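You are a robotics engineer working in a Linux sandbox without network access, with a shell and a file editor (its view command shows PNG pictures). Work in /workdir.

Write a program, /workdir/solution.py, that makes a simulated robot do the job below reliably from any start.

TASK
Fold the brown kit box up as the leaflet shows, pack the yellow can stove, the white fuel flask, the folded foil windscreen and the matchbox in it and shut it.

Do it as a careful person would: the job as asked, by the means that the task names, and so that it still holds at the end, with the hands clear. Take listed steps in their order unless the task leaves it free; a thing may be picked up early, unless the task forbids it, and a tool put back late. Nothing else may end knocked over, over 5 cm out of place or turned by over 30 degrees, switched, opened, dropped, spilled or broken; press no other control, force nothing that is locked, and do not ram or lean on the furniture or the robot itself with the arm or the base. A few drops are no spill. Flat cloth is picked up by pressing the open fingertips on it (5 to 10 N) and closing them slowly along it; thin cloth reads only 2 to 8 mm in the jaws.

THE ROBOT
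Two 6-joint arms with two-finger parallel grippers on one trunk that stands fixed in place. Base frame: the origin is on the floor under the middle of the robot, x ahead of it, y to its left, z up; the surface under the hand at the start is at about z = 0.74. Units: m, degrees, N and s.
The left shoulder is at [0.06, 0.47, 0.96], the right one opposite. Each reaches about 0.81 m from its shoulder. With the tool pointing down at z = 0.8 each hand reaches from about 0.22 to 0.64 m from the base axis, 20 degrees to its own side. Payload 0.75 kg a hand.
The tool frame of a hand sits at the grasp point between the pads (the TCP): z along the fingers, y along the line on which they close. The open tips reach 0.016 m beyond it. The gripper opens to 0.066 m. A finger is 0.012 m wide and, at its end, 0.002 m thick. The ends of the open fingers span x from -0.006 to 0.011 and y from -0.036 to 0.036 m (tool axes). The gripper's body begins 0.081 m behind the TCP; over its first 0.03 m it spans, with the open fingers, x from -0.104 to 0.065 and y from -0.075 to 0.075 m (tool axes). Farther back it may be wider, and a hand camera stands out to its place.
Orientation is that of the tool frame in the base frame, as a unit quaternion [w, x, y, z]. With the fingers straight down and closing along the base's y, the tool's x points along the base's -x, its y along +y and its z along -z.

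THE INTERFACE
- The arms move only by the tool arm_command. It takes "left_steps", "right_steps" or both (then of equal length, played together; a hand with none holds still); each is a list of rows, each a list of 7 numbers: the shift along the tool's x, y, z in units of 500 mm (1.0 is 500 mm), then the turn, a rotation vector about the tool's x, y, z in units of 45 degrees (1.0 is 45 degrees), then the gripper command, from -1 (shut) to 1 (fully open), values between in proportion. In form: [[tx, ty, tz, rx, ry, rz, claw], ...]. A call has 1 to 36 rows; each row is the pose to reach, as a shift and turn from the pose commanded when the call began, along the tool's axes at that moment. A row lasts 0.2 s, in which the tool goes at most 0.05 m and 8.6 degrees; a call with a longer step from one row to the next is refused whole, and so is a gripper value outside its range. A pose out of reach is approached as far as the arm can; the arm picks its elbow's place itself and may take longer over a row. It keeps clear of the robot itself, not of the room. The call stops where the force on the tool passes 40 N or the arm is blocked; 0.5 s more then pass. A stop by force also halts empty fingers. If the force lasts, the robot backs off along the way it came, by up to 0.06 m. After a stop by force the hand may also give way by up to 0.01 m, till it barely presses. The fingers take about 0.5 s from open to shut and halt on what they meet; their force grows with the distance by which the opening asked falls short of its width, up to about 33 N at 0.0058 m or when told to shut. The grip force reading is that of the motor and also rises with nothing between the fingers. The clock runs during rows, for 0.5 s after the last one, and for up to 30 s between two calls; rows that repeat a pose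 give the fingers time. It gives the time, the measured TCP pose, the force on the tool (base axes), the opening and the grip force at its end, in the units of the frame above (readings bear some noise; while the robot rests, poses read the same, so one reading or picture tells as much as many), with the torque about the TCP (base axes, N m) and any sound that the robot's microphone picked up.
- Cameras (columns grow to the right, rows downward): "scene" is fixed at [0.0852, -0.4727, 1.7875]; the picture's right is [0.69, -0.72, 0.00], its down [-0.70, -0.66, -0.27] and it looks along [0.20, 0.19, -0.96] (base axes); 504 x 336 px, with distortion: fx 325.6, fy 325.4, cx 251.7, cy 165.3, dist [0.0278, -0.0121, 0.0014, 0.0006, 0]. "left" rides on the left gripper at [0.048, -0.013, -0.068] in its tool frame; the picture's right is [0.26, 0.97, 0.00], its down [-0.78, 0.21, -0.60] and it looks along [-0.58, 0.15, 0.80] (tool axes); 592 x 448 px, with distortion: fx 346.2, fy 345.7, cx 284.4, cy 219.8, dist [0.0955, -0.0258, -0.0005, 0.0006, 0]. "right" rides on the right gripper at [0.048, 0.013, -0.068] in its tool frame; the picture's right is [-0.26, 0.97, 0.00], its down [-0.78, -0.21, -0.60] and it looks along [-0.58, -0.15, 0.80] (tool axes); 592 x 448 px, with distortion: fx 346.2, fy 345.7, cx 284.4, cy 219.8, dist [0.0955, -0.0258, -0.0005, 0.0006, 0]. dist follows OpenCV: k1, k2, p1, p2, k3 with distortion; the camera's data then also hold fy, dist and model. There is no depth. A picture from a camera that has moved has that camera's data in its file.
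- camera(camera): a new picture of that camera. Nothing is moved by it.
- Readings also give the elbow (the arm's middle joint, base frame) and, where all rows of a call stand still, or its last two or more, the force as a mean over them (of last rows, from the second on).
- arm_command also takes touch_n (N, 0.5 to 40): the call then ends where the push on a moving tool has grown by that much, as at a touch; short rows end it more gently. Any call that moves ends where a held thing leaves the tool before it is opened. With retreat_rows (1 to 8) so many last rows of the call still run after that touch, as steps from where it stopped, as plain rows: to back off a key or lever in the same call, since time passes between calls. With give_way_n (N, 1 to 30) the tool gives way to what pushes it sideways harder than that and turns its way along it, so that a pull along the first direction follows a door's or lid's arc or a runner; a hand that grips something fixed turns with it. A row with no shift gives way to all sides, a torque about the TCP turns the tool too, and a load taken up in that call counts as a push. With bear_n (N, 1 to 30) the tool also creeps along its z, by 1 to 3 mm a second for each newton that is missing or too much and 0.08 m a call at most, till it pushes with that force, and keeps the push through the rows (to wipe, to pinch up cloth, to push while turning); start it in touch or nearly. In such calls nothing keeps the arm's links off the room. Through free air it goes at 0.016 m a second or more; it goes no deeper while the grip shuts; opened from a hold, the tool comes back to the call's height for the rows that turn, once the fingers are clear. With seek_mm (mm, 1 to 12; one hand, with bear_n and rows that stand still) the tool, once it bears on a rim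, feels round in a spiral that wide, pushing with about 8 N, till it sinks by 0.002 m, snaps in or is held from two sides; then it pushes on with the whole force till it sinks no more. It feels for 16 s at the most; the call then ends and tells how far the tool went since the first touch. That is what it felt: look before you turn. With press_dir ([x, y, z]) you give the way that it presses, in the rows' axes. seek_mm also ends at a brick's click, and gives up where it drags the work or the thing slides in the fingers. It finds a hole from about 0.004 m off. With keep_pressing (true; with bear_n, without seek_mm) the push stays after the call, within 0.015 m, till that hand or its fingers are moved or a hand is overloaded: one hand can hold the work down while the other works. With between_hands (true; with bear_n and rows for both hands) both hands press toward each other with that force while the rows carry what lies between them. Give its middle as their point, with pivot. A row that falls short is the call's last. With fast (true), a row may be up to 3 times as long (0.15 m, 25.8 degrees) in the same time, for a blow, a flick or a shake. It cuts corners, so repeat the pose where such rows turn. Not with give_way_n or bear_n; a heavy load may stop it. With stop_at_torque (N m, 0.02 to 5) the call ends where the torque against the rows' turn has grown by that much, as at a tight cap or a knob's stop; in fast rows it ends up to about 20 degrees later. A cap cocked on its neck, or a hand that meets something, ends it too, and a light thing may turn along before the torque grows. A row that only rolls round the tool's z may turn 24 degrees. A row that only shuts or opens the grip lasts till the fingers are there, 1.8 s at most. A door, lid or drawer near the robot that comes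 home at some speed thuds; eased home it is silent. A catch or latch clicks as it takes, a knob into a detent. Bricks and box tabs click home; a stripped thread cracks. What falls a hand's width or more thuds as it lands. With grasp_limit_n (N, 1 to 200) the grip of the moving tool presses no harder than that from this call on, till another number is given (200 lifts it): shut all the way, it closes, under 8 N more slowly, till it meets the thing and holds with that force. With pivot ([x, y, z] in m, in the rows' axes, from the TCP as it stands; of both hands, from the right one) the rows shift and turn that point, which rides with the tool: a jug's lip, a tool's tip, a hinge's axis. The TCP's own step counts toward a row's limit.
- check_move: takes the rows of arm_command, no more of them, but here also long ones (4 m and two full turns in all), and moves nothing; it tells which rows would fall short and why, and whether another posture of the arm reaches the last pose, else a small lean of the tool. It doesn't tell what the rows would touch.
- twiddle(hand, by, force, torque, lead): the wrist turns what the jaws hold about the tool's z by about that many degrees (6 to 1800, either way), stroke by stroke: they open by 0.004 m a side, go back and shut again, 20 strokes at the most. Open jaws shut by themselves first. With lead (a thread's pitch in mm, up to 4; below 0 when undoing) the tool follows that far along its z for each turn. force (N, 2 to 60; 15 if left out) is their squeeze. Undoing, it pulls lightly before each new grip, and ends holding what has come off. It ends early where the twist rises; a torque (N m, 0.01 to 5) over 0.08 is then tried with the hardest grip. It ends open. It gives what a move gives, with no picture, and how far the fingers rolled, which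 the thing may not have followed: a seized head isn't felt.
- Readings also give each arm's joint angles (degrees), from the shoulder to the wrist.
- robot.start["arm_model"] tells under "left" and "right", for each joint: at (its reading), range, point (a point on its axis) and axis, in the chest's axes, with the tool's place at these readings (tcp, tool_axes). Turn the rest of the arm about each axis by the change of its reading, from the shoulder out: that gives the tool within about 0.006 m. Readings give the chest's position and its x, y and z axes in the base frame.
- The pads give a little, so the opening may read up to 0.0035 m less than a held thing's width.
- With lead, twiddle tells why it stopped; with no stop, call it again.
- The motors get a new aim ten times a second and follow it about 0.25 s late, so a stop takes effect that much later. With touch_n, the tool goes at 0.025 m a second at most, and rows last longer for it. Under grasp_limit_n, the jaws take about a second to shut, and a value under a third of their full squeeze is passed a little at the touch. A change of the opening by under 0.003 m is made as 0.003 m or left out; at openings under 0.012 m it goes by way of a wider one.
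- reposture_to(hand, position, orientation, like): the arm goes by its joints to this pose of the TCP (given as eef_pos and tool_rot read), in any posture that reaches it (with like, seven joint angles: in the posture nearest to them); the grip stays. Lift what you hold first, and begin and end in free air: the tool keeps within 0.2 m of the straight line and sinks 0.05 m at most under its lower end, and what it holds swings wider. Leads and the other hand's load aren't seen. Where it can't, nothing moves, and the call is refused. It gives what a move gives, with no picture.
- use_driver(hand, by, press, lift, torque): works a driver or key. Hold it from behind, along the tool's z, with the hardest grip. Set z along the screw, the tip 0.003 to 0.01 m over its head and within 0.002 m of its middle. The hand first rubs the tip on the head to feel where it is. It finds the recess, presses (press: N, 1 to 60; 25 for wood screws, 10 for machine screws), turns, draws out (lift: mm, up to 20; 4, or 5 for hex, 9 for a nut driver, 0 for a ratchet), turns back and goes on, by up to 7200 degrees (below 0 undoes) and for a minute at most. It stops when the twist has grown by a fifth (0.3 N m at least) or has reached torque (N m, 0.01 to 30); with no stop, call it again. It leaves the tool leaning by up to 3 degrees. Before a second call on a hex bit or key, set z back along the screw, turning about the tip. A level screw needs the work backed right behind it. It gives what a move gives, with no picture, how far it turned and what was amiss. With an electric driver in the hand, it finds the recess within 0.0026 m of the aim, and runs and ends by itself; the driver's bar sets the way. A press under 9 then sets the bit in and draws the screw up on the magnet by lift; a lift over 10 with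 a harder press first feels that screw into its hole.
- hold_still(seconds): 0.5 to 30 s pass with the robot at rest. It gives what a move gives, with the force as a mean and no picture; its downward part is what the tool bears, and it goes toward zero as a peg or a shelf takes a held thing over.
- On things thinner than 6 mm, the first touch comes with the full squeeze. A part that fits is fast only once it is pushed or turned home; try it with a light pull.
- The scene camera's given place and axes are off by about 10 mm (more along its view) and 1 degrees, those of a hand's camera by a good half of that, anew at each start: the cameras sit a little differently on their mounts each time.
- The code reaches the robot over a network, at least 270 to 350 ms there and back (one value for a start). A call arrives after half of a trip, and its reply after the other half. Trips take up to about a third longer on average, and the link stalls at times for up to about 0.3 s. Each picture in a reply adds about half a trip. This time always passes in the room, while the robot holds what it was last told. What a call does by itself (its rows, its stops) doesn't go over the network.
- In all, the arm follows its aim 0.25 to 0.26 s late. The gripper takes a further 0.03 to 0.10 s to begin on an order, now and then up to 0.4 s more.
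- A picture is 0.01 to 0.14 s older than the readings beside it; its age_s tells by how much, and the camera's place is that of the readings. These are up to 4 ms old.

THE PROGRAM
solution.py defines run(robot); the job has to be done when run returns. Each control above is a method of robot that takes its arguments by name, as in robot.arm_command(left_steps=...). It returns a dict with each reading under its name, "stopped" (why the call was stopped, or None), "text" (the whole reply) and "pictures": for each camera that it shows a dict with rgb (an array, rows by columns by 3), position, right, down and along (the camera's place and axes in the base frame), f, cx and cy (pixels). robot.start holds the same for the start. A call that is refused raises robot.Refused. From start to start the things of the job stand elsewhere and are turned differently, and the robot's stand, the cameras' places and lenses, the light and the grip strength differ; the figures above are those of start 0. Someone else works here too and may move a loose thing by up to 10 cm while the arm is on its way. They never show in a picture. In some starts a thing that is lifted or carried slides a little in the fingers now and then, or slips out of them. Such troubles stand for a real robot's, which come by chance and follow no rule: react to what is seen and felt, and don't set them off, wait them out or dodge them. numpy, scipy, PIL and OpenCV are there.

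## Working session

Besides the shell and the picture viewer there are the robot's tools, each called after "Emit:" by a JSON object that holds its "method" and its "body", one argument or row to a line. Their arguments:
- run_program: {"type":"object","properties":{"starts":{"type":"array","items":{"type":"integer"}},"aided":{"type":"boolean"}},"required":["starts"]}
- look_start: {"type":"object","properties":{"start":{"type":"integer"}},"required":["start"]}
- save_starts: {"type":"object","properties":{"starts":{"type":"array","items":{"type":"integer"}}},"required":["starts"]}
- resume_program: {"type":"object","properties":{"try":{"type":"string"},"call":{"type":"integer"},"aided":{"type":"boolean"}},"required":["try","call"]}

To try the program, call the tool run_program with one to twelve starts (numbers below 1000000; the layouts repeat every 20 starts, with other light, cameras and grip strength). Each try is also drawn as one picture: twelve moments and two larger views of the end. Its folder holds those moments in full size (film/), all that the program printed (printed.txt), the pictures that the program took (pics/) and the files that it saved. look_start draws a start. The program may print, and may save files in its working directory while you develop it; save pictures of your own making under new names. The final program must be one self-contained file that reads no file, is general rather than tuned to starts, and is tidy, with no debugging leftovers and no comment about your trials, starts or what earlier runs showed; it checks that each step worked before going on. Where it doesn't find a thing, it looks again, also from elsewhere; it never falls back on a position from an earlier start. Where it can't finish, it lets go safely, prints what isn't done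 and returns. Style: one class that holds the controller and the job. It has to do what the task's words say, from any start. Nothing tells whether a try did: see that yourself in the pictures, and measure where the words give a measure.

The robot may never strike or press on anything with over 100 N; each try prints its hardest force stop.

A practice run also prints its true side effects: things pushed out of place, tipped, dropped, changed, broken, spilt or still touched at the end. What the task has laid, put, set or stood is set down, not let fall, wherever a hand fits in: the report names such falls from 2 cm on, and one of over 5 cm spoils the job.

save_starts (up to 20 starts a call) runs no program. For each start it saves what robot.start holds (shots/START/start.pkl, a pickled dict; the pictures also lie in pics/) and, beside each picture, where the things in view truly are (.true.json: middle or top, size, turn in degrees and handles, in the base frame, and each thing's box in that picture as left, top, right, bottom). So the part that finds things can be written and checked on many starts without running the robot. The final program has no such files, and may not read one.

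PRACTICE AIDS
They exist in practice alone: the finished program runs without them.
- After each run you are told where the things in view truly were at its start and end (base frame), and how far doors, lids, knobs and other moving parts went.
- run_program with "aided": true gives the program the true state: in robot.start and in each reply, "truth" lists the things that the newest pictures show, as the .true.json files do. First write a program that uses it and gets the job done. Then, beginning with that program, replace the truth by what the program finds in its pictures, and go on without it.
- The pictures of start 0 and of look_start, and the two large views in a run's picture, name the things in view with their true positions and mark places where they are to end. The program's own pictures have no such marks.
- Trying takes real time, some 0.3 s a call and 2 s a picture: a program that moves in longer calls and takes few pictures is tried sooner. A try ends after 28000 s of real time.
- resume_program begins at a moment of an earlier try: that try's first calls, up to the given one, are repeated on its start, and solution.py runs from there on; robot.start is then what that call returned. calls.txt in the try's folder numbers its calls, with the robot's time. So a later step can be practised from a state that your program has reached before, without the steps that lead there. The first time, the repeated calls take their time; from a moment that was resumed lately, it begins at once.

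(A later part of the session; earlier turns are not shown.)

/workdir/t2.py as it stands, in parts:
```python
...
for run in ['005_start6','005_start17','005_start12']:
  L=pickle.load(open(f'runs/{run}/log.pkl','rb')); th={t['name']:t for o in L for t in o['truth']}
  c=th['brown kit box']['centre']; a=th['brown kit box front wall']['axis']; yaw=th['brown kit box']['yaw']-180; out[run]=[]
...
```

```bash
cd /workdir && for s in 44; do echo "== $s"; sed -n '/ stood/,/latched/p' runs/101_start$s/out.txt | cut -c1-150 ; done
```

```text
== 44
#565 stood e[-4 -3 -2] F[-3 -1 24] w45.6/0 b[367 -284]1 F=96 SR=75 eRF=119 eLF=116  
#570 thumb on e[2 -4 12] F[-3 9 6] w0.0/4 b[367 -284]1 eRF=121  
#571 thumb 10 e[1 -3 12] F[-1 2 20] w0.0/4 b[367 -284]1 SL=75 eRF=123 eLF=118  
#572 unpinned 35 e[-1 -3 -4] F[-1 -1 -6] w66.0/0 b[367 -284]1 I=79 eRF=119  
#573 over e[-0 -1 -1] F[-9 -9 3] w45.8/0 b[367 -284]1 I=80 SL=76  
#574 swept 30 e[1 -6 18] F[-6 -4 26] w38.0/6 b[367 -284]1 I=83 SR=77 eLF=120  
#575 swept 60 e[0 0 0] F[-0 1 1] w41.2/2 b[372 -281]2 F=91 I=89 SL=78 eRF=110 eLF=113   ol passed its limit at 46 N (the readings are from after the s
#576 swept 90 e[0 0 0] F[8 6 1] w27.9/0 b[379 -278]0 I=92 SR=81 SL=80 eRF=98 eLF=110   ol passed its limit at 41 N (the readings are from after the st
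#577 squeezed e[-1 -2 2] F[0 0 -2] w0.0/26 b[379 -291]0 F=76 I=100 eRF=87 eLF=86 eLB=82  
#577  e[0 -0 0] F[-3 6 2] w0.0/4 b[379 -291]0   
#578 thumb 25 e[-5 -4 12] F[-2 1 25] w0.0/4 b[379 -292]0 F=84 I=103 SR=84 SL=84 eRF=103 eLF=105  
#580 eased e[-0 -2 3] F[-1 -0 -1] w0.0/0 b[379 -291]0 F=75 I=116 SR=90 SL=91 eRF=89 eLF=90  
#583 thumb 32 e[-16 -4 4] F[-3 0 29] w0.0/4 b[379 -291]0 F=78 I=118 eLF=89  
#583  e[-0 -1 3] F[0 -0 3] w0.0/0 b[379 -291]0   
#586 thumb 37 e[-16 -4 2] F[2 -12 31] w0.0/4 b[379 -289]0 F=80 I=119  
#586  e[-3 -3 -1] F[1 0 3] w0.0/0 b[379 -289]0   
#589 thumb 40 e[-15 -2 1] F[0 -9 34] w0.0/4 b[380 -286]0 F=82 I=122  
#589  e[-4 -5 -6] F[-3 -1 4] w0.0/0 b[380 -286]0   
#592 thumb 40 e[-13 -2 0] F[1 -9 36] w0.0/4 b[380 -285]1 F=83 I=123  
#592  e[-4 -6 -7] F[4 2 7] w0.0/1 b[380 -285]1   
#595 thumb 40 e[-14 -1 0] F[1 -7 37] w0.0/4 b[380 -285]0   
#595  e[-5 -6 -7] F[2 1 7] w0.1/0 b[380 -285]0   
#598 thumb 40 e[-14 -1 -0] F[0 -7 37] w0.0/3 b[379 -285]0   
#598  e[-5 -6 -8] F[1 1 6] w0.1/0 b[379 -285]0   
#601 thumb 40 e[-14 -1 -0] F[0 -6 37] w0.0/3 b[379 -284]0   
#601  e[-5 -6 -8] F[1 -0 6] w0.1/0 b[379 -284]0   
#604 thumb 40 e[-13 -1 -0] F[0 -6 38] w0.0/4 b[379 -284]0   
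#604  e[-5 -6 -8] F[0 -0 6] w0.1/0 b[379 -284]0   
#610 latched? e[-1 -3 7] F[0 1 -5] w30.0/0 b[379 -287]0 F=57 T=2 I=94 SR=89 SL=87 eRF=87 eLF=86  
#651 stood e[-4 0 -1] F[3 3 20] w51.2/7 b[366 -283]0 F=91 T=8 SL=85 eRF=114 eLF=107  
#655 thumb on e[1 -4 7] F[-6 12 6] w0.0/0 b[366 -283]0 I=96 SR=87 eRF=115 eLF=104  
#656 thumb 10 e[1 -3 7] F[2 -3 18] w0.0/0 b[366 -283]0   
#657 unpinned 35 e[-1 1 -3] F[0 0 -5] w66.0/0 b[365 -283]0 TILT2 F=87 T=5 I=120 SR=90 eRF=90 eLF=89 B=-3  
#658 over e[-0 1 -2] F[-7 -8 2] w46.1/0 b[362 -285]-2 TILT3   
#659 swept 30 e[-3 -0 -4] F[7 7 -2] w35.1/2 b[362 -285]-2 TILT4 I=125 SL=87  
#661 swept 60 e[1 4 0] F[-3 -1 -3] w22.1/6 b[363 -277]-3 F=90 T=17 I=135 SL=89  
#662 swept 90 e[2 4 6] F[-9 -8 2] w16.5/18 b[366 -273]-1 T=28 I=132  
#663 squeezed e[2 5 6] F[-9 -8 2] w15.2/17 b[367 -272]0 T=33 I=130  
#663  e[-0 1 -2] F[3 -7 11] w0.0/0 b[367 -272]0   
#664 thumb 25 e[-0 5 1] F[-2 8 24] w0.0/0 b[366 -272]0 T=40 I=128  
#666 eased e[3 7 6] F[-7 -5 1] w13.9/4 b[367 -271]0 T=42 I=126  
#669 thumb 32 e[-1 6 -0] F[-4 10 31] w0.0/0 b[366 -270]0 T=54 I=121  
#669  e[2 9 4] F[0 1 4] w11.1/3 b[366 -270]0   
#672 thumb 35 e[-2 6 -2] F[-1 7 33] w0.0/0 b[365 -270]-1 T=70 I=108  
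#672  e[1 10 1] F[-2 0 4] w10.9/3 b[365 -270]-1   
#675 thumb 36 e[-2 6 -2] F[-2 6 34] w0.0/0 b[364 -270]-1   
#675  e[-1 9 -2] F[3 4 6] w10.9/3 b[364 -270]-1   
#678 thumb 36 e[-3 6 -2] F[2 -2 35] w0.0/1 b[363 -270]-1   
#678  e[-2 9 -5] F[1 3 5] w11.1/4 b[363 -270]-1   
#681 thumb 36 e[-3 6 -2] F[1 -2 35] w0.0/0 b[363 -270]-2   
#681  e[-3 8 -5] F[1 2 4] w11.1/3 b[363 -270]-2   
#684 thumb 36 e[-3 6 -3] F[3 -2 34] w0.0/0 b[362 -270]-2   
#684  e[-3 8 -6] F[2 3 5] w11.1/4 b[362 -270]-2   
#687 thumb 36 e[-3 6 -3] F[2 -2 34] w0.0/0 b[362 -270]-2   
#687  e[-3 8 -6] F[2 3 5] w11.1/3 b[362 -270]-2   
#690 thumb 36 e[-3 5 -3] F[2 -3 35] w0.0/0 b[362 -270]-2   
#690  e[-4 8 -6] F[1 4 4] w11.1/4 b[362 -270]-2   
#696 latched? e[1 7 5] F[0 0 -4] w30.6/0 b[365 -268]-3 F=57 T=36 I=82 SR=89 eRF=87 eLF=86  
#751 stood e[-6 1 -1] F[3 7 10] w53.2/6 b[374 -282]-2 F=91 I=88 eRF=98 eLF=98 eRB=82  
#756 thumb on e[2 -2 4] F[-5 11 4] w0.0/5 b[373 -283]-2   
#757 thumb 10 e[2 -1 2] F[8 -18 13] w0.0/5 b[373 -282]-2 T=40 I=98 SL=87 eRF=90 eLF=90  
#758 unpinned 34 e[4 1 5] F[-2 -2 -5] w66.0/0 b[370 -283]-4 F=88 T=58 I=94  
#759 over e[4 2 6] F[-10 -9 2] w46.0/0 b[370 -283]-4 T=59  
#760 swept 30 e[1 2 3] F[8 8 -4] w36.0/0 b[370 -283]-4   
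#761 swept 60 e[3 3 6] F[-9 -7 2] w23.1/0 b[369 -283]-4   
#762 swept 90 e[4 -0 11] F[-9 -8 8] w8.6/20 b[369 -282]-4 TILT3 F=90 T=63 I=117  
#763 squeezed e[4 0 11] F[-8 -8 9] w8.6/20 b[370 -282]-4 TILT3   
#763  e[1 2 -0] F[1 -6 15] w0.0/5 b[370 -282]-4 TILT3   
#764 thumb 25 e[2 6 3] F[-4 13 30] w0.0/4 b[370 -282]-4 TILT2   
#766 eased e[4 -0 7] F[-4 -5 4] w12.2/3 b[371 -281]-3 T=71 I=103  
#769 thumb 30 e[2 5 3] F[-1 7 34] w0.0/5 b[371 -280]-3   
#769  e[4 -0 4] F[-3 -4 7] w12.3/4 b[371 -280]-3   
#772 thumb 30 e[1 5 3] F[-1 3 35] w0.0/4 b[371 -280]-3   
#772  e[4 -0 2] F[1 -3 8] w12.3/4 b[371 -280]-3   
#775 thumb 30 e[1 5 2] F[-1 2 34] w0.0/4 b[371 -280]-3   
#775  e[3 -0 -0] F[2 0 9] w12.6/4 b[371 -280]-3   
#778 thumb 30 e[1 5 2] F[0 1 33] w0.0/4 b[371 -280]-3   
#778  e[2 -1 -3] F[-1 -2 9] w12.7/4 b[371 -280]-3   
#781 thumb 31 e[1 5 2] F[-3 3 34] w0.0/5 b[371 -280]-3   
#781  e[2 -1 -4] F[-0 -0 9] w12.7/5 b[371 -280]-3   
#784 thumb 31 e[1 5 2] F[1 -0 35] w0.0/5 b[371 -280]-3   
#784  e[2 -1 -4] F[1 1 8] w12.7/5 b[371 -280]-3   
#787 thumb 31 e[1 5 2] F[1 -1 34] w0.0/5 b[370 -280]-3   
#787  e[2 -0 -4] F[2 -0 8] w12.7/5 b[370 -280]-3   
#790 thumb 31 e[1 5 2] F[1 -2 35] w0.0/5 b[370 -280]-3   
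#790  e[1 -0 -5] F[1 1 7] w12.7/5 b[370 -280]-3   
#796 latched? e[3 3 6] F[0 0 -5] w29.9/0 b[371 -275]-3 F=57 T=36 I=81 eRF=87 eLF=86  
#825 stood e[-5 0 -1] F[3 4 17] w51.3/6 b[368 -280]-3 F=91 eRF=94 eLF=94  
#830 thumb on e[2 -1 6] F[-6 14 4] w0.0/4 b[368 -280]-3   
#831 thumb 10 e[1 -1 3] F[2 -9 13] w0.0/4 b[368 -280]-3 T=39 I=99 eRF=90 eLF=91  
#832 unpinned 34 e[0 -0 -4] F[-2 -2 -3] w64.1/0 b[368 -280]-3 F=88 T=56 I=93 eLF=89  
#833 over e[0 -0 -2] F[-4 -4 2] w46.5/0 b[365 -281]-5 T=58  
#834 swept 30 e[-3 -0 -6] F[8 9 -5] w36.5/0 b[364 -282]-5   
#835 swept 60 e[-0 -0 -2] F[-8 -6 3] w23.7/0 b[363 -282]-5 TILT2 T=61 I=98  
#836 swept 90 e[0 -3 2] F[-10 -9 9] w8.7/21 b[363 -282]-6 TILT4 F=90 T=65 I=115  
#837 squeezed e[0 -3 2] F[-10 -8 9] w8.7/21 b[363 -281]-5 TILT3   
#837  e[0 1 1] F[1 -5 15] w0.0/4 b[363 -281]-5 TILT3   
#838 thumb 25 e[1 4 4] F[-5 15 28] w0.0/4 b[364 -281]-5   
#840 eased e[1 -3 -2] F[-6 -6 4] w12.0/3 b[365 -280]-5 T=70 I=105  
#843 thumb 31 e[0 4 4] F[-3 8 33] w0.0/4 b[365 -279]-5 I=109  
#843  e[1 -2 -6] F[-4 -4 8] w10.0/4 b[365 -279]-5   
#846 thumb 31 e[0 4 4] F[-1 4 34] w0.0/4 b[365 -279]-5   
#846  e[0 -2 -9] F[-2 -2 7] w10.0/4 b[365 -279]-5   
#849 thumb 32 e[-0 4 4] F[2 -6 33] w0.0/4 b[364 -279]-5   
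#849  e[-1 -2 -10] F[5 1 6] w10.0/4 b[364 -279]-5   
#852 thumb 32 e[-0 4 4] F[5 -14 34] w0.0/4 b[364 -279]-5   
#852  e[-3 -2 -14] F[4 2 7] w10.1/4 b[364 -279]-5   
#855 thumb 33 e[-1 5 2] F[2 -2 34] w0.0/4 b[363 -279]-5 T=82 I=98 SL=89   heard:click, click
#855  e[-5 -1 -16] F[4 2 6] w9.1/5 b[363 -279]-5    heard:click, click
#860 latched? e[-1 1 -5] F[0 1 -4] w30.2/0 b[363 -279]-5 T=81  
```

```bash
cd /workdir && for s in 23 67 88; do echo "== $s"; sed -n '/ stood/,/ off /p' runs/101_start$s/out.txt | grep -v 'swept [36]'| cut -c1-130 ; done; sed -n '/STEP pack/,$p' runs/101_start44/out.txt | grep -v '0\.[01][0-9] at' | cut -c1-130
```

```text
== 23
#703 stood e[-4 -2 -1] F[2 1 22] w47.0/0 b[377 -279]1 F=92 SR=80 eRF=99 eLF=98  
#708 thumb on e[-1 -4 13] F[-6 15 4] w0.0/11 b[377 -279]1 I=89  
#709 thumb 10 e[-2 -3 11] F[0 -3 18] w0.0/11 b[377 -279]1 I=92  
#710 unpinned 36 e[-2 -1 -5] F[-0 -1 -6] w65.8/1 b[377 -279]1 F=86 T=3 I=100 SL=80 eRF=90 eLF=90  
#711 over e[0 -1 -2] F[-4 -4 2] w47.3/0 b[375 -279]-1 F=88 T=5 I=118 SR=84 SL=84 eRF=89  
#714 swept 90 e[1 -0 3] F[-7 -6 9] w13.6/22 b[376 -276]0 TILT6 T=46 I=125  
#715 squeezed e[1 2 1] F[-3 -2 4] w9.3/24 b[376 -276]0 TILT7 T=58 I=122 SR=88 SL=88  
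#715  e[-8 0 -2] F[1 -6 14] w0.0/11 b[376 -276]0 TILT7   
#716 thumb 25 e[-8 3 1] F[-6 15 28] w0.0/11 b[376 -276]0 TILT6 T=59  
#718 eased e[1 2 -1] F[-2 -2 4] w9.0/12 b[376 -275]0 TILT5 T=62 I=118  
#721 thumb 31 e[-8 4 0] F[-2 3 33] w0.0/11 b[376 -275]0 TILT5 T=68 I=112  
#721  e[1 2 -1] F[-2 -3 9] w9.3/13 b[376 -275]0 TILT5   
#724 thumb 32 e[-8 4 -1] F[-3 3 34] w0.0/11 b[375 -274]-1 TILT6 T=80 I=100   heard:click, click
#724  e[1 2 -3] F[-1 -0 10] w9.6/14 b[375 -274]-1 TILT6    heard:click, click
#729 latched? e[-1 2 -5] F[-1 0 -5] w29.9/0 b[376 -273]0 T=78  
V#731 r 0.89 p2,-4,1 e-1.5,-5.4,-0.6 
#737 pressed e[-2 -2 -0] F[2 -0 29] w0.0/4 b[376 -273]0   
#738 held e[-2 -2 -1] F[1 0 28] w0.0/4 b[376 -273]0 T=82 SR=89 SL=89  
#739 off e[-0 0 -4] F[-1 -1 -6] w0.0/4 b[376 -274]0 T=80  
== 67
#796 stood e[-3 -1 -1] F[5 6 18] w41.2/3 b[373 -274]1 F=92 I=90 SR=81 eRF=103 eLF=101  
#801 thumb on e[3 -3 11] F[-5 13 5] w0.0/0 b[373 -274]1   
#802 thumb 10 e[3 -3 10] F[-3 4 20] w0.0/0 b[373 -274]1   
#803 unpinned 39 e[-1 -1 -4] F[-0 -1 -6] w66.1/0 b[372 -275]0 F=88 I=105 eRF=89 eLF=89  
#804 over e[-1 -1 -4] F[-7 -8 2] w44.9/0 b[371 -274]0 F=90 T=4 I=117 SR=83 SL=83  
#807 swept 90 e[1 -2 5] F[-9 -9 14] w18.6/14 b[374 -269]1 TILT2 T=36 I=123 SR=86 SL=86  
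#808 squeezed e[1 2 2] F[-4 -2 6] w10.7/18 b[374 -269]1 TILT4 T=52  
#808  e[1 1 -2] F[2 -6 14] w0.0/0 b[374 -269]1 TILT4   
#809 thumb 25 e[1 4 1] F[-6 11 27] w0.0/0 b[374 -269]1 TILT2 T=59 I=120 SR=88 SL=88  
#811 eased e[1 3 -0] F[1 0 5] w8.4/13 b[373 -269]1 TILT2 T=60 I=119  
#814 thumb 32 e[1 4 0] F[3 -5 33] w0.0/0 b[373 -268]0 TILT2 T=68 I=112  
#814  e[1 3 -1] F[2 1 10] w8.7/14 b[373 -268]0 TILT2   
#817 thumb 33 e[0 5 -1] F[-2 8 35] w0.0/1 b[372 -267]0 T=80 I=100   heard:click, click
#817  e[0 4 -2] F[1 2 11] w8.7/15 b[372 -267]0    heard:click, click
#822 latched? e[-0 2 -4] F[0 1 -5] w29.6/0 b[371 -267]0 T=78  
V#824 r 0.90 p0,-2,2 e8.8,-7.9,-0.6 T:83/78
#830 pressed e[-0 -1 -1] F[6 5 29] w0.0/10 b[371 -267]0 T=81 I=99  
#831 held e[-0 -1 -1] F[1 2 28] w0.0/10 b[371 -267]0 T=84 I=97 SR=89 SL=89  
#832 off e[-1 -2 -2] F[1 1 -4] w0.0/10 b[371 -268]0 T=82  
== 88
#570 stood e[-4 -1 -1] F[0 1 22] w43.9/1 b[377 -283]0 F=93 T=4 SR=82 eRF=111 eLF=110  
#575 thumb on e[1 -3 10] F[-5 15 6] w0.0/6 b[377 -283]0   
#576 thumb 10 e[-6 -5 9] F[-2 0 18] w0.0/7 b[377 -283]0   
#577 unpinned 38 e[-1 -2 -4] F[-1 -2 -5] w66.0/0 b[377 -283]0 F=89 I=98 eRF=106 eLF=90  
#578 over e[-0 -1 -2] F[-7 -8 2] w45.2/0 b[375 -284]-1 F=88 T=5 I=118 SR=86 SL=85 eRF=89  
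#582 swept 90 e[2 3 7] F[-6 -5 1] w15.6/17 b[378 -274]0 T=36  
#583 squeezed e[2 7 7] F[-0 0 2] w10.9/19 b[378 -273]0 T=48 I=124  
#583  e[-7 1 -3] F[1 -5 8] w0.0/6 b[378 -273]0   
#584 thumb 25 e[-8 4 -0] F[-4 12 23] w0.0/7 b[378 -273]0 T=57 I=122  
#586 eased e[3 7 6] F[-2 -1 2] w11.2/4 b[378 -272]0 T=55 I=119  
#589 thumb 32 e[-9 4 -2] F[-0 -2 27] w0.0/6 b[377 -272]-1 T=64 I=116  
#589  e[3 8 6] F[-1 1 7] w8.8/6 b[377 -272]-1   
#592 thumb 39 e[-9 6 -5] F[1 -2 32] w0.0/7 b[375 -271]-2 TILT2 T=83 I=98 SR=89 SL=89 B=-2  
#592  e[2 9 4] F[4 3 8] w9.5/6 b[375 -271]-2 TILT2   
#598 latched? e[0 6 6] F[1 1 -3] w30.3/0 b[374 -272]-2 T=81  
V#601 r 0.86 p1,-8,3 e1.4,3.0,0.7 eRF:83/90
#605 pressed e[-1 -1 -0] F[0 0 28] w0.0/0 b[374 -272]-2 T=83  
#606 held e[-1 -1 -0] F[-2 0 28] w0.0/0 b[374 -271]-2   
#607 off e[-0 1 -4] F[-1 0 -4] w0.0/0 b[374 -272]-2   
#1222 STEP pack e[3 -0 0] F[8 -2 1] w66.0/0 b[416 -388]-1   
V#1224 r 0.86 p-1,-0,-0 e8.9,3.9,-0.2 
G#1239 stove 0.65 at 0.516,-0.035 e6,5,-9
G#1239 flask 0.75 at 0.474,0.052 e6,3,-1
G#1239 matchbox 0.60 at 0.429,-0.037 e4,5,1
G#1239 windscreen 0.43 at 0.470,0.139 e4,5,3
V#1241 r 0.87 p-0,-1,-0 e8.8,3.7,-0.1 
G#1243 matchbox 0.76 at 0.430,-0.036 e5,6,1
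#1248 down e[0 0 0] F[3 3 3] w53.6/0 b[416 -388]-1   
#1249 gripped e[-0 -0 -0] F[-6 -7 4] w35.7/4 b[416 -388]-1   
#1255 set e[-1 -1 -1] F[-0 -1 8] w35.9/4 b[416 -388]-1   
V#1259 r 0.88 p-0,-1,-0 e9.2,4.0,-0.2 
G#1261 stove 0.72 at 0.515,-0.033 e5,7,-9
#1266 down e[-2 -0 -1] F[-8 -8 3] w65.8/0 b[416 -388]-1   
#1267 gripped e[-2 0 -2] F[-8 -7 4] w57.8/8 b[416 -388]-1   
#1272 set e[0 -2 0] F[3 -0 6] w57.1/8 b[416 -388]-1   
G#1278 flask 0.88 at 0.472,0.055 e4,6,1
#1283 down e[2 -1 5] F[-3 3 3] w65.8/0 b[416 -388]-1  F~94 z-1 
#1284 gripped e[1 -0 3] F[-2 3 3] w45.4/9 b[416 -388]-1  F~94 z-1 
#1290 set e[0 1 4] F[-2 7 10] w45.5/9 b[416 -388]-1  F~94 z-1 
V#1296 r 0.88 p0,-1,-0 e9.3,4.0,-0.2 
G#1298 flask 0.52 at 0.300,-0.019 e6,3,1
#1303 down e[-1 -3 -1] F[-2 -4 4] w66.0/0 b[416 -388]-1   
#1304 gripped e[-1 -2 -1] F[2 3 3] w45.4/8 b[416 -388]-1   
#1310 set e[-2 -2 2] F[1 0 8] w45.4/9 b[416 -388]-1   
G#1316 windscreen 0.77 at 0.470,0.141 e4,7,1
#1321 down e[-0 1 -1] F[-1 2 3] w58.0/0 b[416 -388]-1  F~94 z-1 
#1322 gripped e[-1 1 -2] F[-3 3 4] w38.5/6 b[416 -388]-1  F~94 z-1 
#1330 set e[-0 2 -1] F[-2 7 6] w38.6/6 b[416 -388]-1  F~94 z-1 
V#1336 r 0.86 p0,-1,-0 e9.0,4.3,0.0 eLB:78/81 eRF:95/90
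G#1339 windscreen 0.77 at 0.299,0.003 e5,3,0
#1344 down e[-0 2 2] F[1 1 3] w57.3/0 b[416 -388]-1   
#1345 gripped e[-1 1 -1] F[1 4 2] w39.1/3 b[416 -388]-1   
#1351 set e[-2 -1 1] F[-2 1 4] w39.1/3 b[416 -388]-1   
V#1355 r 0.86 p0,-1,-0 e8.7,3.9,-0.1 
G#1359 stove 0.62 at 0.376,-0.425 e9,5,58
G#1359 flask 0.74 at 0.458,-0.427 e13,6,0
G#1359 matchbox 0.81 at 0.373,-0.348 e9,4,2
G#1359 windscreen 0.67 at 0.452,-0.350 e7,4,2
#1359 STEP close e[-1 -0 1] F[-8 1 -2] w66.0/0 b[416 -388]-1   
V#1361 r 0.86 p-0,-1,-0 e8.8,4.2,-0.0 eRF:95/90
#1367 shifted e[0 -4 -1] F[-1 -0 -5] w33.8/0 b[364 -282]-1 T=78 I=101  
V#1369 r 0.89 p-3,5,1 e7.9,4.8,0.6 T:82/78 I:97/101
#1378 holding e[-1 -2 8] F[-1 1 12] w2.0/33 b[362 -282]-1   
V#1380 r 0.88 p1,-0,0 e7.5,4.1,1.0 T:83/78 I:96/101
#1384 raised 40 e[-2 -2 -2] F[-7 -4 -1] w2.2/15 b[362 -281]0 L=14 fl=92  
#1385 raised 76 e[-2 -5 -1] F[-6 -6 -2] w2.2/14 b[362 -281]0 eRB=87 L=16 fl=65  
#1386 raised 112 e[-2 -1 3] F[-8 -8 2] w2.6/13 b[362 -281]0 eRB=90 fl=34  
#1390 released e[-1 0 -0] F[0 -1 -6] w30.3/0 b[363 -281]0 eRB=84 L=6 fl=76  
V#1392 r 0.91 p-2,-2,-0 e8.6,3.8,0.0 
#1394 behind e[-2 -0 1] F[1 -2 4] w0.6/0 b[362 -282]0 B=39  
#1395 B up e[0 -4 -1] F[1 -2 3] w0.5/0 b[362 -282]0 B=90 L=38  
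#1396 54 e[1 -4 1] F[-8 -4 2] w0.6/1 b[362 -282]0 eRB=90 L=51  
#1397 forked e[1 -2 1] F[-7 -8 -0] w64.4/0 b[362 -282]-1   
#1398 tucked e[0 -0 1] F[-6 -7 -0] w33.3/0 b[362 -282]-1 L=60 fl=105  
#1399 left off e[0 -0 1] F[-5 -5 2] w33.4/1 b[363 -282]-1   
#1400 in e[0 0 0] F[-6 -10 3] w21.5/3 b[363 -282]-1 L=77 fl=130   oached as far as the arm can:row 9 (row 9: the arm would meet th
#1402 level e[2 2 1] F[7 7 -2] w40.8/0 b[362 -283]-1 L=81 fl=94  
#1403 down e[2 4 5] F[1 1 4] w17.2/0 b[362 -288]-1 L=90 fl=89  
#1405 off e[1 3 2] F[-1 0 -5] w17.3/0 b[362 -288]-1   
V#1408 r 0.93 p1,6,1 e8.9,4.7,0.6 B:88/88 L:90/91
#1411 DONE e[-1 -1 -4] F[-1 0 1] w66.0/0 b[362 -288]-1 F=90 T=78 I=101 SR=89 SL=89 eRB=90 B=88 L=91 wL=96 wR=96 fl=89  
```

```bash
cd /workdir; ls -laS runs/*/log.pkl | awk '{print $5,$9}' | sed 's/runs\///;s/\/log.pkl//' | sort -k2 | tail -32 | tr '\n' ';'
```

```text
12835677 069_start17;12847216 070_start17;12841536 071_start17;12846641 072_start17;1830831 073_start17;23944651 074_start17;24172975 075_start17;2119236 076_start17;9249714 077_start17;9266895 078_start17;12807987 079_start17;13098559 080_start17;13113655 081_start17;13846932 082_start17;1841355 083_start17;19707181 086_start17;13300947 087_start17;17405612 089_start12;19427754 090_start12;16220672 091_start12;18618263 092_start12;4051837 093_start12;21019457 094_start12;18599219 095_start12;20810183 096_start6;16937936 098_start6;17123515 099_start1;17923030 099_start110;17119936 099_start23;15509459 099_start44;15510438 099_start67;16313870 099_start88;
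```

```bash
cd /workdir && python3 - <<'E'
import re
# per stroke: max angle -> rest
for s in (23,44,67,88):
    out=[];cur={};mx={};inst=False;last=''
    for l in open(f'runs/101_start{s}/out.txt'):
        for k,v in re.findall(r' (\w+)=(-?\d+)',l):
            cur[k]=int(v)
            if ' to ' in l: mx[k]=max(mx.get(k,0),int(v))
        if ' to ' in l: inst=True; last=l.split()[2]; rel=''
        if ' released' in l: rel='r'
        if 'slid' in l: out.append('s')
        if l.startswith('V#') and inst:
            m=re.findall(r' (SL|SR|I|F|fl|wL|wR):-?\d+/(-?\d+)',l)
            if m:
                k,v=max(m,key=lambda a:(a[0] in mx, ['SL','SR','I','F','fl','wL','wR'].index(a[0])))
                out.append(f"{k}:{last}|{mx.get(k,0)}>{v}{'' if rel else '!'}")
            mx={};inst=False
    print(s,' '.join(out))
E
grep -n -B3 -A3 'SR:-0/0' runs/101_start67/out.txt | cut -c1-120 | head -16;  grep -n -B5 -A1 'eRB:66' runs/101_start67/out.txt | cut -c1-160; sed -n '/STEP fold_sides/,/STEP fold_ears/p' runs/101_start23/out.txt | cut -c1-110 | sed -n '32,58p'
```

```text
23 s SL:30|16>4! s SL:49|35>14! SL:65|54>29 SL:142|79>43 s s SL:149|133>79 SL:160|138>82 s SL:160|139>85 SL:160|141>86 SR:44|42>21 SR:67|63>27 SR:75|88>50 SR:153|132>75 s SR:160|140>84 s SR:160|140>84 s s s I:45|37>20 I:73|56>32 s I:142|131>80 I:165|155>93 F:48|20>5 s F:52|46>21 F:67|64>35 F:102|94>51 s s s s s s s fl:30|14>4! fl:46|45>22 fl:80|73>32 fl:142|129>75 s fl:165|158>93 wL:34|16>4! s wL:66|22>11 wL:71|45>23 wL:151|75>42 s wL:161|148>82 wL:165|156>93 s wL:165|156>93 wR:44|42>21 wR:152|132>78 s wR:165|159>95
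44 s SL:45|30>11! SL:60|48>25 SL:78|67>38 s SL:146|128>74 SL:160|141>86 SR:44|42>21 SR:69|66>35 s SR:143|135>80 SR:160|145>88 s s I:45|37>20 I:73|56>32 s I:146|133>74 I:165|155>93 F:48|38>15 s F:63|53>27 F:78|69>37 s F:102|98>52 s s s s s s s s s s s fl:30|13>6! fl:51|49>25 s fl:150|131>78 fl:165|162>94 s wL:47|25>8! wL:71|45>24 wL:153|73>40 s wL:149|150>89 wL:165|155>91 s wL:165|161>96 wR:45|41>20 wR:74|73>39 s wR:148|153>90 wR:165|160>96 s
67 s s s s SL:45|31>11! SL:60|45>19 SL:73|58>31 s s SL:141|75>42 s SL:148|134>73 SL:160|142>86 SR:15|0>0! SR:15|0>0! SR:15|0>0! s SR:44|42>21 s SR:73|67>38 SR:142|137>83 SR:160|142>87 s s s s s s s s s I:45|36>19 I:73|56>30 I:142|125>74 s I:165|155>93 F:48|28>8 F:54|48>22 F:68|79>44 s s s s s s s fl:31|12>2! s fl:46|43>22 fl:148|74>42 s fl:158|155>92 wL:47|25>8! wL:71|45>19 s wL:153|65>36 wL:153|153>86 s wL:165|160>96 wR:45|41>20 wR:151|134>76 wR:165|162>93 s
88 s SL:30|16>6! SL:56|40>13 SL:62|54>29 SL:143|118>70 s SL:160|140>86 SL:160|144>87 SR:45|41>20 SR:67|65>33 SR:141|134>79 s SR:160|139>85 s s I:30|10>-0! I:44|21>12! s I:64|48>27 I:80|69>39 I:136|144>86 s I:165|155>93 F:47|40>18 F:63|55>29 F:79|86>49 s s s s s fl:30|13>4! fl:46|45>23 fl:149|79>45 s fl:157|146>85 fl:165|162>94 s wL:34|12>5! wL:67|41>13 s wL:152|54>29 wL:155|115>68 s wL:165|158>94 wR:45|29>12! wR:73|63>33 wR:151|147>87 wR:165|158>93 s
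66-V#227 r 0.93 p4,4,1 e6.2,-3.9,0.1 SL:85/86
67-V#229 r 0.89 p-1,3,1 e5.4,-3.8,0.3 
68-#253  to 15 tilt 14 w 55 e[0 -1 -5] F[-5 -3 15] w47.3/0 b[389 -381]6   
69:V#258 r 0.89 p-1,2,1 e5.7,-4.7,-0.6 SR:-0/0
70-#282  to 15 tilt 14 w 55 e[0 -2 -4] F[-7 -3 18] w47.6/0 b[389 -381]6   
71:V#287 r 0.89 p-2,2,1 e5.0,-4.4,-0.5 SR:-0/0
72-#311  to 15 tilt 14 w 55 e[-1 0 -7] F[-6 -2 14] w46.1/0 b[387 -381]6   
73:V#316 r 0.89 p-1,3,1 e5.8,-3.8,-0.2 SR:-0/0
74-#325 slid e[-6 3 -0] F[-15 0 20] w0.0/0 b[410 -379]5   
75-V#328 r 0.89 p-3,4,-3 e5.2,-4.3,-0.6 eRB:4/0
76-#342  to 0 tilt -1 w 56 e[-2 -1 -0] F[-10 -4 25] w55.1/9 b[418 -380]4 SR=2  
114-#457  ear released e[-2 -1 -6] F[0 -0 -5] w30.2/0 b[415 -372]-4 eLB=82  
115-V#459 r 0.88 p-7,-7,8 e7.7,-5.6,-0.5 SR:94/86 eLB:81/82
116-V#461 r 0.89 p0,1,1 e5.7,-5.0,-0.1 
117-#466  ear folded e[-5 -1 -4] F[6 0 -4] w2.0/21 b[363 -343]20 SR=88 eRB=121  
118-#470  ear released e[-1 -1 -1] F[-1 -0 -4] w29.9/0 b[363 -338]20 eRB=66  
119:V#472 r 0.86 p50,-32,-23 e6.8,-5.4,-0.1 eRB:66/66
120-#481 slid e[5 8 0] F[6 2 7] w0.0/7 b[356 -378]15 SR=87  
V#157 r 0.91 p10,1,-3 e-2.9,-4.1,-0.8 
#165  to 62 tilt 9 w 57 e[-4 -2 -0] F[4 2 13] w52.2/2 b[408 -381]3 SL=61  
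#166  to 81 tilt 16 w 47 e[-3 -2 -0] F[7 1 12] w42.9/1 b[408 -381]3 SL=80  
#167  to 101 tilt 36 w 43 e[-5 -2 -2] F[-2 -2 14] w39.7/0 b[408 -381]3 SL=98  
#168  to 120 tilt 42 w 31 e[-3 -2 -3] F[2 -2 19] w24.6/0 b[408 -381]3 SL=116  
#169  to 134 tilt 42 w 20 e[-2 -2 -3] F[2 -1 19] w15.9/0 b[408 -381]3 SL=126  
#170  to 149 tilt 42 w 16 e[-1 -2 -2] F[6 -0 15] w12.2/4 b[408 -381]3 SL=133  
#174  released e[0 2 1] F[-1 0 -4] w66.1/0 b[400 -382]5 SL=79  
V#177 r 0.93 p10,4,-3 e-3.1,-3.7,-0.6 SL:78/79
#185  to 97 tilt 32 w 60 e[-4 -1 -2] F[-2 0 9] w55.1/0 b[399 -383]5 SL=97  
#186  to 116 tilt 42 w 48 e[-1 -2 -4] F[3 -3 14] w41.2/0 b[399 -383]5 SL=115  
#187  to 131 tilt 42 w 34 e[-0 -3 -3] F[6 -1 17] w29.3/0 b[399 -383]5 SL=129  
#188  to 145 tilt 42 w 28 e[0 -2 -3] F[9 2 13] w23.2/0 b[391 -384]6 SL=127  
#189  to 160 tilt 42 w 20 e[2 -3 -1] F[11 0 15] w16.2/6 b[391 -384]6 SL=138 eLF=-4 eLB=-4  
#192  released e[0 1 -3] F[-2 -0 -6] w66.1/0 b[386 -386]7 SL=82  
V#195 r 0.92 p13,6,-2 e-3.2,-3.4,-0.0 SL:81/82
#204 slid e[-6 1 0] F[-14 -2 18] w0.0/14 b[420 -380]5   
V#207 r 0.92 p-3,1,-5 e-3.5,-4.2,-1.0 
#215  to 100 tilt 35 w 59 e[-5 -2 -2] F[-2 -2 10] w53.4/0 b[418 -381]5 SL=101  
#216  to 120 tilt 42 w 44 e[-3 -3 -3] F[2 -2 19] w39.4/0 b[418 -381]5 SL=118  
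#217  to 140 tilt 42 w 31 e[-1 -3 -3] F[4 0 14] w25.8/1 b[418 -381]5 SL=135  
#218  to 160 tilt 42 w 20 e[4 -2 1] F[10 1 13] w18.6/6 b[418 -380]5 SL=139 eLF=-6 eLB=-6  
#221  released e[-1 -0 -6] F[-1 -0 -5] w66.1/0 b[414 -381]5 SL=85  
V#223 r 0.93 p6,2,-1 e-3.0,-4.3,-0.1 SL:84/85
#231  to 103 tilt 38 w 58 e[-4 -1 -2] F[-1 -2 14] w52.5/0 b[413 -382]5 SL=104  
#232  to 122 tilt 42 w 43 e[-3 -2 -3] F[1 -2 15] w37.1/0 b[414 -382]5 SL=122  
#233  to 141 tilt 42 w 30 e[0 -1 -2] F[8 2 12] w25.5/3 b[414 -382]5 SL=136 eLF=-3 eLB=-3  
```

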